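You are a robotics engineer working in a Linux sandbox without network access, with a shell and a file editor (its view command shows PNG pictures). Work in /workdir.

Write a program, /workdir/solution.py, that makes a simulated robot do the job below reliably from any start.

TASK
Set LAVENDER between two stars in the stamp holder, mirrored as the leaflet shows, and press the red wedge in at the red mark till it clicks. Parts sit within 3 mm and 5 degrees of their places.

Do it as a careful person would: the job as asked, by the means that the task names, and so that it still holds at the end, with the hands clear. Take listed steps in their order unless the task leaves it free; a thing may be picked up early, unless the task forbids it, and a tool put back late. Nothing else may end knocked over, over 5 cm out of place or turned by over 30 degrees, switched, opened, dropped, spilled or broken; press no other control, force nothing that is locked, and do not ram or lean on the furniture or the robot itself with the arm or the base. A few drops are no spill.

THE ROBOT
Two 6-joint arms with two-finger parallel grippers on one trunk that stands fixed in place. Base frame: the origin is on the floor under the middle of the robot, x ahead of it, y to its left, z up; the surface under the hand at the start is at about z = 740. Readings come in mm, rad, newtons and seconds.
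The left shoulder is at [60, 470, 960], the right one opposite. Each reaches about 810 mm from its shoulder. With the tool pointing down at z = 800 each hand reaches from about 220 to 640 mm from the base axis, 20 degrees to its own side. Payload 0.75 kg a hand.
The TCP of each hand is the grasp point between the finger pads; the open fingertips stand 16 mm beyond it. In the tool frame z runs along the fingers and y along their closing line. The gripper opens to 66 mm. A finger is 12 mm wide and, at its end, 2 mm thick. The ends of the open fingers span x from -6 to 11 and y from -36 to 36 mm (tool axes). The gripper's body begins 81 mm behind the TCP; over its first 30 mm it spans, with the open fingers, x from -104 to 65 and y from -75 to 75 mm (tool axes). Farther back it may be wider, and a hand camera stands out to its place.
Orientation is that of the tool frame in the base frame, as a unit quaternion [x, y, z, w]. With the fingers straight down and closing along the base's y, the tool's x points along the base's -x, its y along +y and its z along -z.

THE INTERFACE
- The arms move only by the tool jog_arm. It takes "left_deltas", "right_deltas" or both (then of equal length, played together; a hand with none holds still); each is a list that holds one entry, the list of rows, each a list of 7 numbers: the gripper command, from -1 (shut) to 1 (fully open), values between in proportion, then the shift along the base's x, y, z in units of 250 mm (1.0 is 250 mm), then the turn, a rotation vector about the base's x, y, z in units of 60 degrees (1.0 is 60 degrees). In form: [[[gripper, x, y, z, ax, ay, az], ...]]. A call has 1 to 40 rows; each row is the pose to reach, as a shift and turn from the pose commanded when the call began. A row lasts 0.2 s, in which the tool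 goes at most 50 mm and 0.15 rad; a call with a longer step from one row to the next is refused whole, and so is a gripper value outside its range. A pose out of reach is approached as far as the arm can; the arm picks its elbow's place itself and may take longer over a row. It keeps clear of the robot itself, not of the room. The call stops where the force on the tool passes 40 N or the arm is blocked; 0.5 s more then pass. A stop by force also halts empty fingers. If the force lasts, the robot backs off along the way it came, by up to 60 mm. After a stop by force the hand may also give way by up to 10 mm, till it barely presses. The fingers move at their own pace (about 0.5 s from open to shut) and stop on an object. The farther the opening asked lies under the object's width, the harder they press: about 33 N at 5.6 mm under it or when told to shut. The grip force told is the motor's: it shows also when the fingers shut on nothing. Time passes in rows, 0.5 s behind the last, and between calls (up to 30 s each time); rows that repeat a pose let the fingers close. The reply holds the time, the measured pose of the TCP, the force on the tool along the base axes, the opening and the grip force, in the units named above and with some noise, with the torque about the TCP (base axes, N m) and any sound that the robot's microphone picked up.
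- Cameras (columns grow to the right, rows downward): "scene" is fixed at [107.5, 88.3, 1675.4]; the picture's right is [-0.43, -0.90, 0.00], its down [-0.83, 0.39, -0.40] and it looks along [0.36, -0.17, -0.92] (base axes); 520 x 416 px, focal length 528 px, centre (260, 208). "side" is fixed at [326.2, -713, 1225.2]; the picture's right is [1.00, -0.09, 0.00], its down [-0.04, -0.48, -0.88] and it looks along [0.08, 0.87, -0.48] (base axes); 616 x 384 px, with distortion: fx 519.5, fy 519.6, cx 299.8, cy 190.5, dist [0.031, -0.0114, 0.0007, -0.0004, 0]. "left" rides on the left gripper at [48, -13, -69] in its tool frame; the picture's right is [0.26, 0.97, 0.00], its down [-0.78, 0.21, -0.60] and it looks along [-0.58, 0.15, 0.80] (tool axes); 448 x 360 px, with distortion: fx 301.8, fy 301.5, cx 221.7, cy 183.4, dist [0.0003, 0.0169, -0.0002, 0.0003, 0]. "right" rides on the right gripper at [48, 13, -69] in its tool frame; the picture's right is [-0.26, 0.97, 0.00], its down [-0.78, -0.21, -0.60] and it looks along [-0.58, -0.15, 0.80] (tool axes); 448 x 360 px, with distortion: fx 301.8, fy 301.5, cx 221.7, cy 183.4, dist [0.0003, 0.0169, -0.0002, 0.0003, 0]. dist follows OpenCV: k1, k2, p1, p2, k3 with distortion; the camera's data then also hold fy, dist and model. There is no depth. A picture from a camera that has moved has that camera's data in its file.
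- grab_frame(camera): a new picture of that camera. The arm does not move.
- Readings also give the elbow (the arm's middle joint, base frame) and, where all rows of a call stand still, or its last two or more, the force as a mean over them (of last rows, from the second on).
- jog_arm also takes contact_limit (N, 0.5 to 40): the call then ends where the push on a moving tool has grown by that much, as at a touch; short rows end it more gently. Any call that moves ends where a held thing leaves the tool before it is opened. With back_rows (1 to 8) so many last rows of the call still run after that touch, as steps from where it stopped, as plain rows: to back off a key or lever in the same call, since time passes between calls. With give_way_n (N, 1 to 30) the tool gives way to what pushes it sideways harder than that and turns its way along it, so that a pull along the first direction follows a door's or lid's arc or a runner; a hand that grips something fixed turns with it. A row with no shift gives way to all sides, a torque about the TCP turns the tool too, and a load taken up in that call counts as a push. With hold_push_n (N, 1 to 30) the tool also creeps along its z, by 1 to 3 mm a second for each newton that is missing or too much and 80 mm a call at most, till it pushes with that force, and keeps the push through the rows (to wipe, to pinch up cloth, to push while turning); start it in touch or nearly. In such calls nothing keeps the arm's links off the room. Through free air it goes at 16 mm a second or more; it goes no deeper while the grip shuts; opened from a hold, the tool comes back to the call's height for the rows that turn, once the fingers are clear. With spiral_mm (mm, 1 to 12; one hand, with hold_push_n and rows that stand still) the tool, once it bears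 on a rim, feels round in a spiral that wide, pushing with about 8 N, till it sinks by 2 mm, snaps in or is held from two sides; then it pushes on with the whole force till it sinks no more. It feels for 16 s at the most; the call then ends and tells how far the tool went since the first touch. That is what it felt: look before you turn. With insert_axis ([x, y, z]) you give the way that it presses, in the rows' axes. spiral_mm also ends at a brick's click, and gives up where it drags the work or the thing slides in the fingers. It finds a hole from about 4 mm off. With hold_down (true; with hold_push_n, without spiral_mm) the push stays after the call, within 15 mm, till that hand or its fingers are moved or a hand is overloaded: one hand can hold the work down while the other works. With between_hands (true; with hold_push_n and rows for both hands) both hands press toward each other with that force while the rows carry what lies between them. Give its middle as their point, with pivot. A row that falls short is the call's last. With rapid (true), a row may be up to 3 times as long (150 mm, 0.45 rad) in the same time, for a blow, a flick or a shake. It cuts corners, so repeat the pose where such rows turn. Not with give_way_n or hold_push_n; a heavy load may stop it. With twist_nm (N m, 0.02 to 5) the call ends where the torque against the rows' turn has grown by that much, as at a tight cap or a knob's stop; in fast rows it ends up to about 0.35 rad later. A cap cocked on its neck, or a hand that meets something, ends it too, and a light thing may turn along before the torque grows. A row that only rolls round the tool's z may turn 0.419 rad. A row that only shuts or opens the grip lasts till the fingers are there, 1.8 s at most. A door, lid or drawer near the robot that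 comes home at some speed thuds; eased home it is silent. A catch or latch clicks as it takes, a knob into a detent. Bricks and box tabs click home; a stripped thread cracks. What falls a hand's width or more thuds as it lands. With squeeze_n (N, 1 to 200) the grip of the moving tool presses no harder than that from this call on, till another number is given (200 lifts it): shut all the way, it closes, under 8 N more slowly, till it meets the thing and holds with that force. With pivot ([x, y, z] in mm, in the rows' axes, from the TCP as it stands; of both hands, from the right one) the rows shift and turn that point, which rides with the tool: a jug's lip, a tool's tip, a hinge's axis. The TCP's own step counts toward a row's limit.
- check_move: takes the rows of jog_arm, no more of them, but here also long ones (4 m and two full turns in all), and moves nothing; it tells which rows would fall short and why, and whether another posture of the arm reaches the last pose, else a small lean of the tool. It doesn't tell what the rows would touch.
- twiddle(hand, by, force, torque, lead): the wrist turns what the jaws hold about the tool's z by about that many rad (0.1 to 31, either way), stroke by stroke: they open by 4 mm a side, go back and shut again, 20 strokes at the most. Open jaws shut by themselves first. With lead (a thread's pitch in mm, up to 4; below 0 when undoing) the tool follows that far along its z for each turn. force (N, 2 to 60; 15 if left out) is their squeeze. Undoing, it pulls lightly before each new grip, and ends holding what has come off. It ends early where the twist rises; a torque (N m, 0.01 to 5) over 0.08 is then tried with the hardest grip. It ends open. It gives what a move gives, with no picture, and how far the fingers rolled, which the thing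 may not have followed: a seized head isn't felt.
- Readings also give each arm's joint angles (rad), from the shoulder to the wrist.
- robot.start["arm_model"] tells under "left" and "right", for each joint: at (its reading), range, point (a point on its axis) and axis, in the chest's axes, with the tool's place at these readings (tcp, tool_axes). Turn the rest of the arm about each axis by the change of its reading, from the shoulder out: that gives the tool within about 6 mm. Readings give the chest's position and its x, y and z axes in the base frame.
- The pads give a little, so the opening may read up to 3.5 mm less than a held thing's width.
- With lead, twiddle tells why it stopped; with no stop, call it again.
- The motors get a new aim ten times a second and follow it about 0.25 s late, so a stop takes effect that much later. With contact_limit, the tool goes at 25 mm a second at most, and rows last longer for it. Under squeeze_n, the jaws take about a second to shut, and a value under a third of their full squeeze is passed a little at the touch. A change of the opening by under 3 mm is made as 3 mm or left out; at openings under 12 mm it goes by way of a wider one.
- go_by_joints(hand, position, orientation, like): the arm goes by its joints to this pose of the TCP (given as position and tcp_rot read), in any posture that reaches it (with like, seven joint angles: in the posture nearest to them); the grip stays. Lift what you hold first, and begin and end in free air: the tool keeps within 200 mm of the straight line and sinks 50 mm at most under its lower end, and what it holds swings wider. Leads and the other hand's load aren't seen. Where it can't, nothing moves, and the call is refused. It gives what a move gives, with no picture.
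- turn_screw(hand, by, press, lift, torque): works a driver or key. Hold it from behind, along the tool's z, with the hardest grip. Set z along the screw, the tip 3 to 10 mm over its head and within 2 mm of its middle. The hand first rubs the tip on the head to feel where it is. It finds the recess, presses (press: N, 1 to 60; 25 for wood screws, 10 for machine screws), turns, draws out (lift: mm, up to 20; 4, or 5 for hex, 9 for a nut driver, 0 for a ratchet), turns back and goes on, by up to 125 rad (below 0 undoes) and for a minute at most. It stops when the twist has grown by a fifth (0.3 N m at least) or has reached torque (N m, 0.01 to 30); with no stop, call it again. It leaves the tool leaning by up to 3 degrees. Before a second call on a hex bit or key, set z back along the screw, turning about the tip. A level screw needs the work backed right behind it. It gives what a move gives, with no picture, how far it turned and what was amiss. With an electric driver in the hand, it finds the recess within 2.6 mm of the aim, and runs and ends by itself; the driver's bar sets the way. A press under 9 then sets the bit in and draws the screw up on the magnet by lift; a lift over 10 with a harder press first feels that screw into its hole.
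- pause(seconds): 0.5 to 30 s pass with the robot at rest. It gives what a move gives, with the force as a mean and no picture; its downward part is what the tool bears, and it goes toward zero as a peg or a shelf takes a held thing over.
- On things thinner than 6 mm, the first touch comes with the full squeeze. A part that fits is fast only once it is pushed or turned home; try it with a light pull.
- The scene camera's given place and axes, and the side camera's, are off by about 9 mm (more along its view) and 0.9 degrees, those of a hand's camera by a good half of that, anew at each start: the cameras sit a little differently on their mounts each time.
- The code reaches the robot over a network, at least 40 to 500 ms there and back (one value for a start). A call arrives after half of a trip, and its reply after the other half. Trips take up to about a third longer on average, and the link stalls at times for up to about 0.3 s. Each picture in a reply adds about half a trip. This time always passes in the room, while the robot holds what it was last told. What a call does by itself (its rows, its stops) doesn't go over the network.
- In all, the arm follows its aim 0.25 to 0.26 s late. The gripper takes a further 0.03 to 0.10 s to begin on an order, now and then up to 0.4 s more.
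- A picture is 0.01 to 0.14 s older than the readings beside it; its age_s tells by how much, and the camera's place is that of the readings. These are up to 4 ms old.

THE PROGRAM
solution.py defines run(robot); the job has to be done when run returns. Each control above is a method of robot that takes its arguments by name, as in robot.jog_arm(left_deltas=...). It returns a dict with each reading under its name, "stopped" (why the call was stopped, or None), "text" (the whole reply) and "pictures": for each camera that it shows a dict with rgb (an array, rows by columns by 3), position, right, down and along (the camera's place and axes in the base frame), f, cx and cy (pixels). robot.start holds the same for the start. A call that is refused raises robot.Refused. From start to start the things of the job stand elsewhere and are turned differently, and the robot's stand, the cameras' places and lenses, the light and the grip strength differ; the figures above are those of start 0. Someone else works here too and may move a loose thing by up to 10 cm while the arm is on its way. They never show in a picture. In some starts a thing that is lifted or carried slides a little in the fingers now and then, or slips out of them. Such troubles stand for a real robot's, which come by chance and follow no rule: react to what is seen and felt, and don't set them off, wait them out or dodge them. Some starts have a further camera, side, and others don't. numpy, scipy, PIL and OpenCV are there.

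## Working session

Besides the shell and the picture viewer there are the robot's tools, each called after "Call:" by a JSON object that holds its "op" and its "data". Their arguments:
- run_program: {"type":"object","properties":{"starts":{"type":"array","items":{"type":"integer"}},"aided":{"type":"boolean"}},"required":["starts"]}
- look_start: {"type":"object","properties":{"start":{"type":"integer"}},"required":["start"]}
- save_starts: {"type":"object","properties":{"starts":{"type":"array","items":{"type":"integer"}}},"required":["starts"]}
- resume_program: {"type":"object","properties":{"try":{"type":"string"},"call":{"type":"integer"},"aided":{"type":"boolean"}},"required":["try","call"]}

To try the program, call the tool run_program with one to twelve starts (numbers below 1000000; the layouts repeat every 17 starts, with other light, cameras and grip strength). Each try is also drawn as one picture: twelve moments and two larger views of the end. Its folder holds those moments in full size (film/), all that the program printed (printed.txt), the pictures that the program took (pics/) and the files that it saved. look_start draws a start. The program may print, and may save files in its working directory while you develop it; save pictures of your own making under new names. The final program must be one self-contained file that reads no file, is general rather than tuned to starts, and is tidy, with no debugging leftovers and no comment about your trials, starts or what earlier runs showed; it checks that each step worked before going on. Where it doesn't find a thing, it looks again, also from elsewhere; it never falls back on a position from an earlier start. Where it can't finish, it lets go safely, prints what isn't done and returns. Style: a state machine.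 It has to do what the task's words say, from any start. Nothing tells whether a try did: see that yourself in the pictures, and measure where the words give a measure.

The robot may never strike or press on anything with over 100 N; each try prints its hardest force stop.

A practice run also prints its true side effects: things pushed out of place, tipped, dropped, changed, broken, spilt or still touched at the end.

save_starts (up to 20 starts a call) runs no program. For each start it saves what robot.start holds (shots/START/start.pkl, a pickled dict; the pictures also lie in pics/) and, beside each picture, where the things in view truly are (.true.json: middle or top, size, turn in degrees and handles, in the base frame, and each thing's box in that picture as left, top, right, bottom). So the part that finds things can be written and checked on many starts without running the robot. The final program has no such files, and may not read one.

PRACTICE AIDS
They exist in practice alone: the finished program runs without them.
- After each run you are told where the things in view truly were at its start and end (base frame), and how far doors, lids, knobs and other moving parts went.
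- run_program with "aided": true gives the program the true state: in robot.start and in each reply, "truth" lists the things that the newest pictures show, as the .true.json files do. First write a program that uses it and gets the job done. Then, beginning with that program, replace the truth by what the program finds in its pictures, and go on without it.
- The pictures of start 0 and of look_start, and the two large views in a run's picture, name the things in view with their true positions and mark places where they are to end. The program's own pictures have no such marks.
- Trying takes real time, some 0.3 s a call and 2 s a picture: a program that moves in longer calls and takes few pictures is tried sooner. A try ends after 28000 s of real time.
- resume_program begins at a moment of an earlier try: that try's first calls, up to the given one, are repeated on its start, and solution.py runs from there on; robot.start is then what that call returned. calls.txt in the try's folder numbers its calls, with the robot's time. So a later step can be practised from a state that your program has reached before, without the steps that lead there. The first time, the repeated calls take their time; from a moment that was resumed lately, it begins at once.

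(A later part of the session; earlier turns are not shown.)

View /workdir/v/s50011.png

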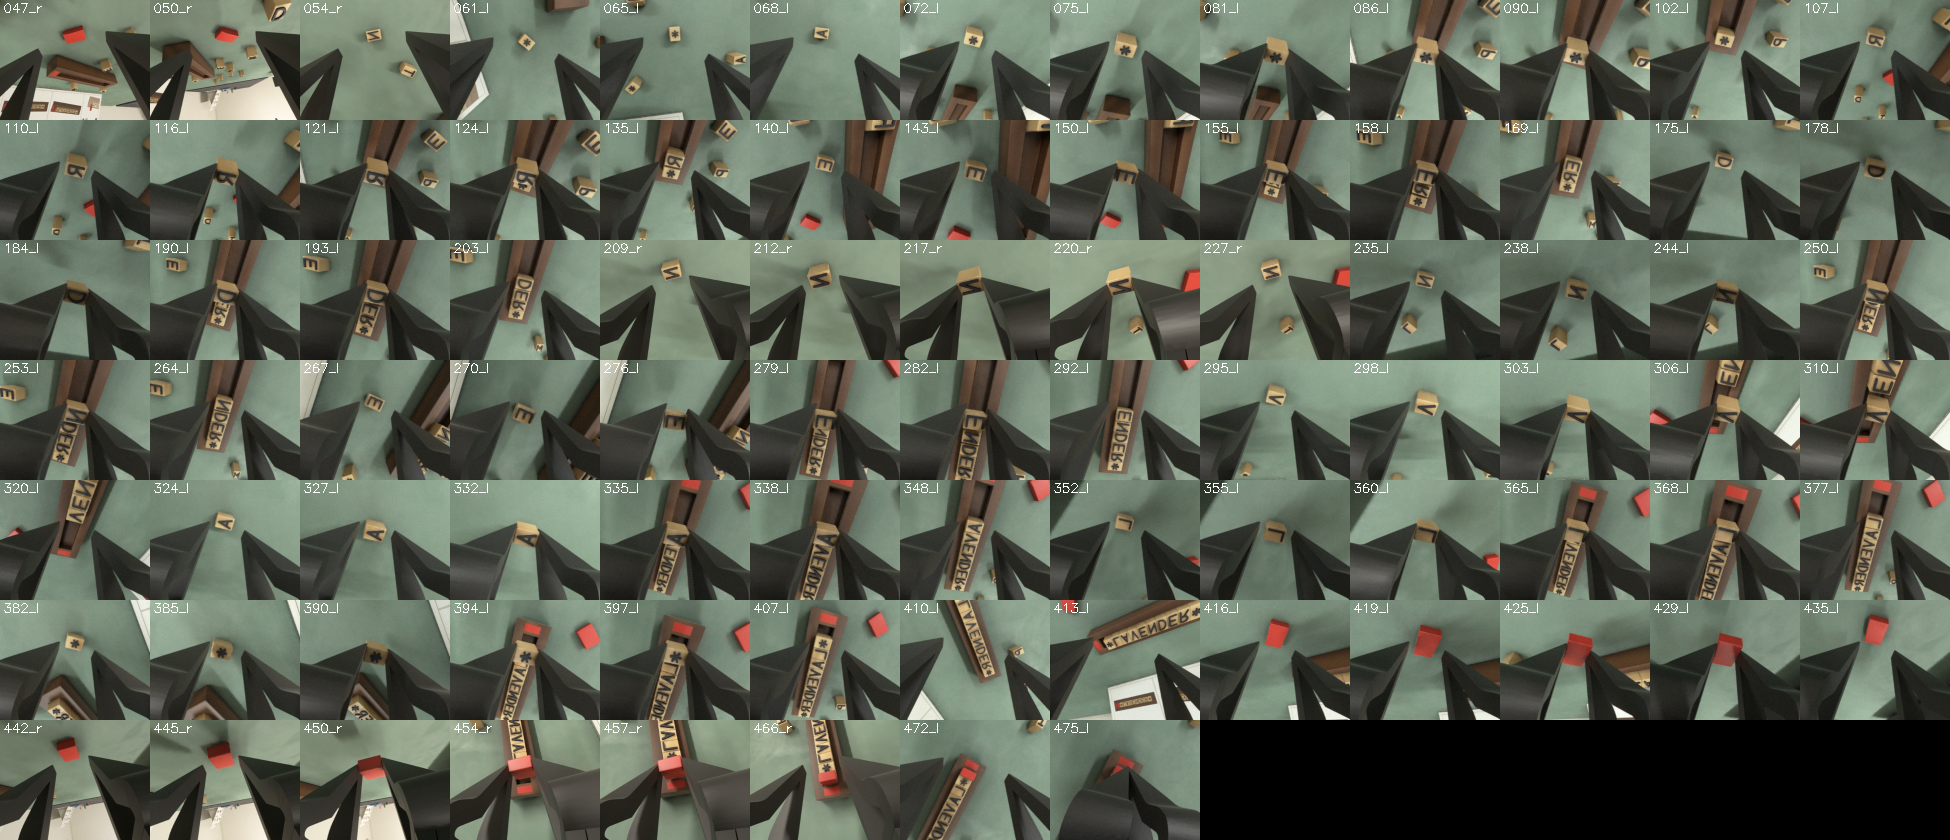

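View /workdir/v/s50012.png

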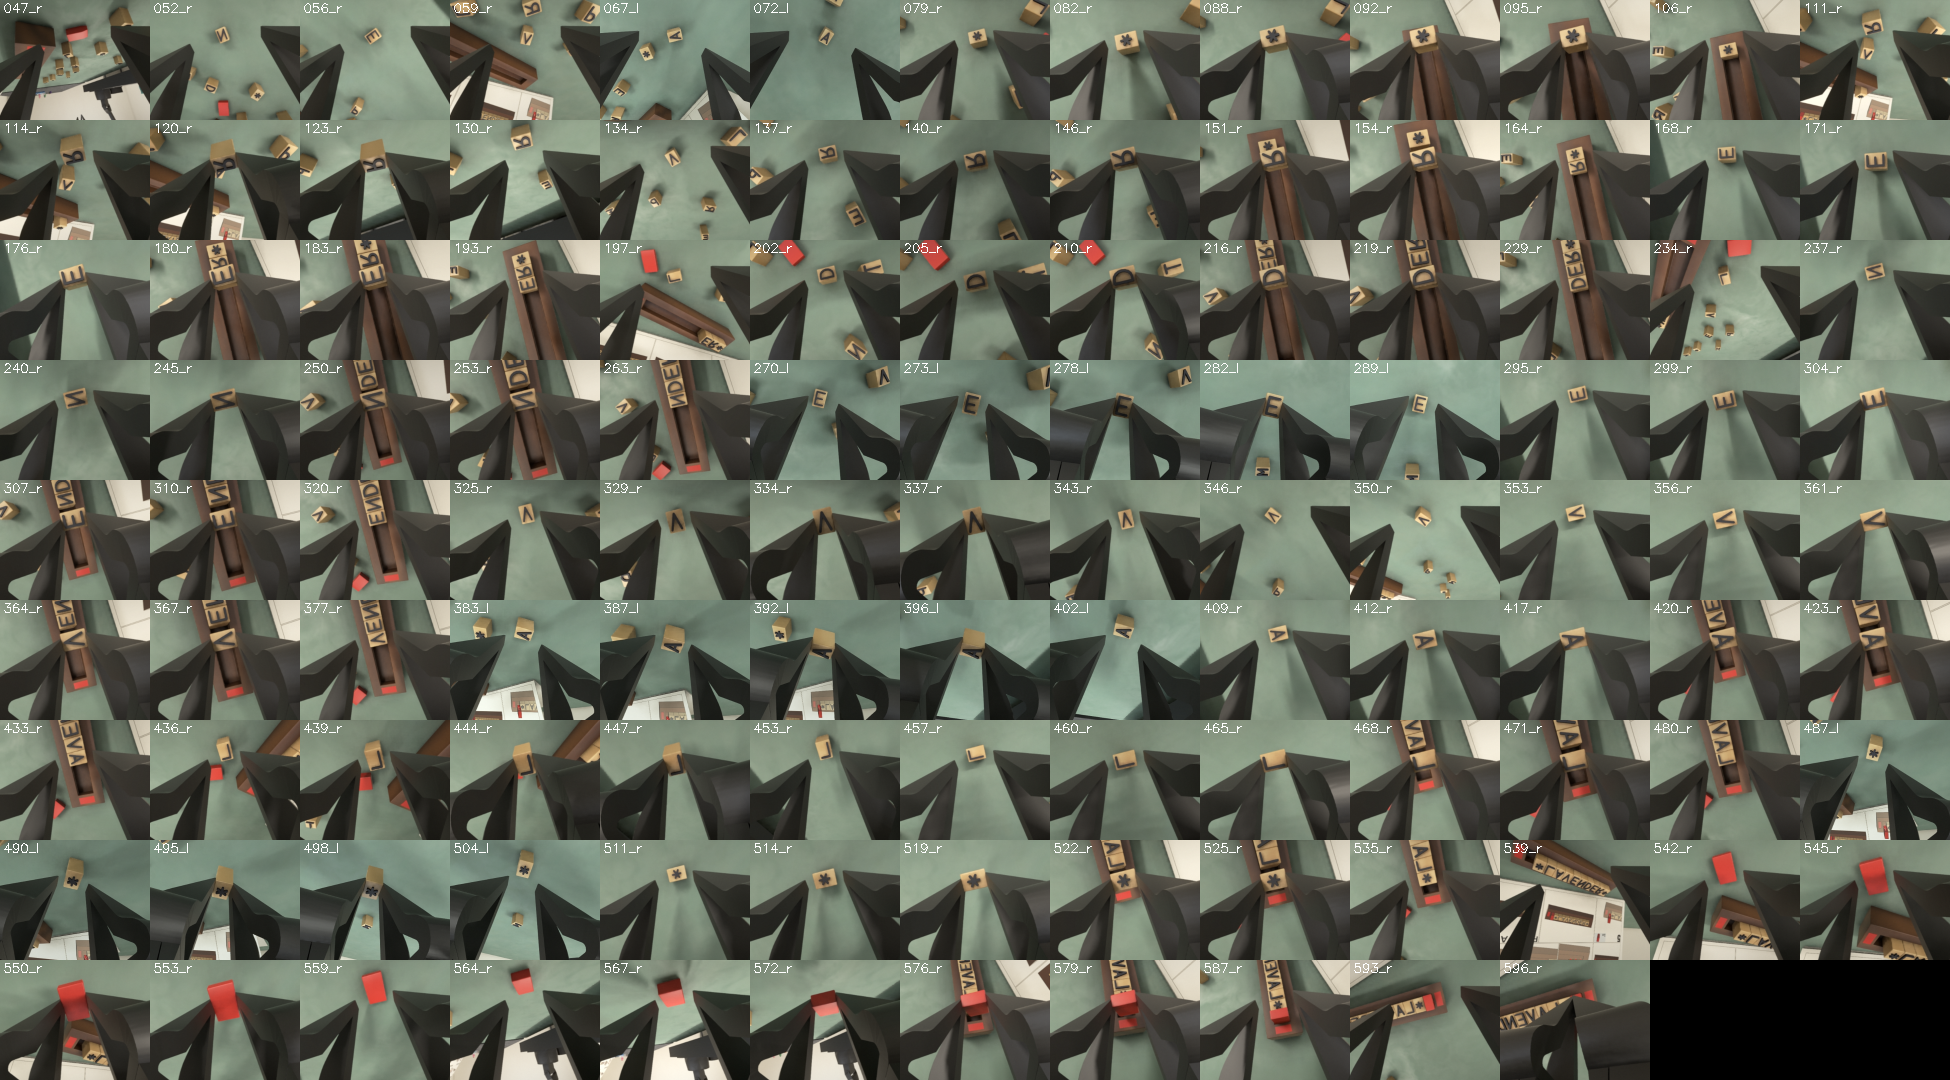

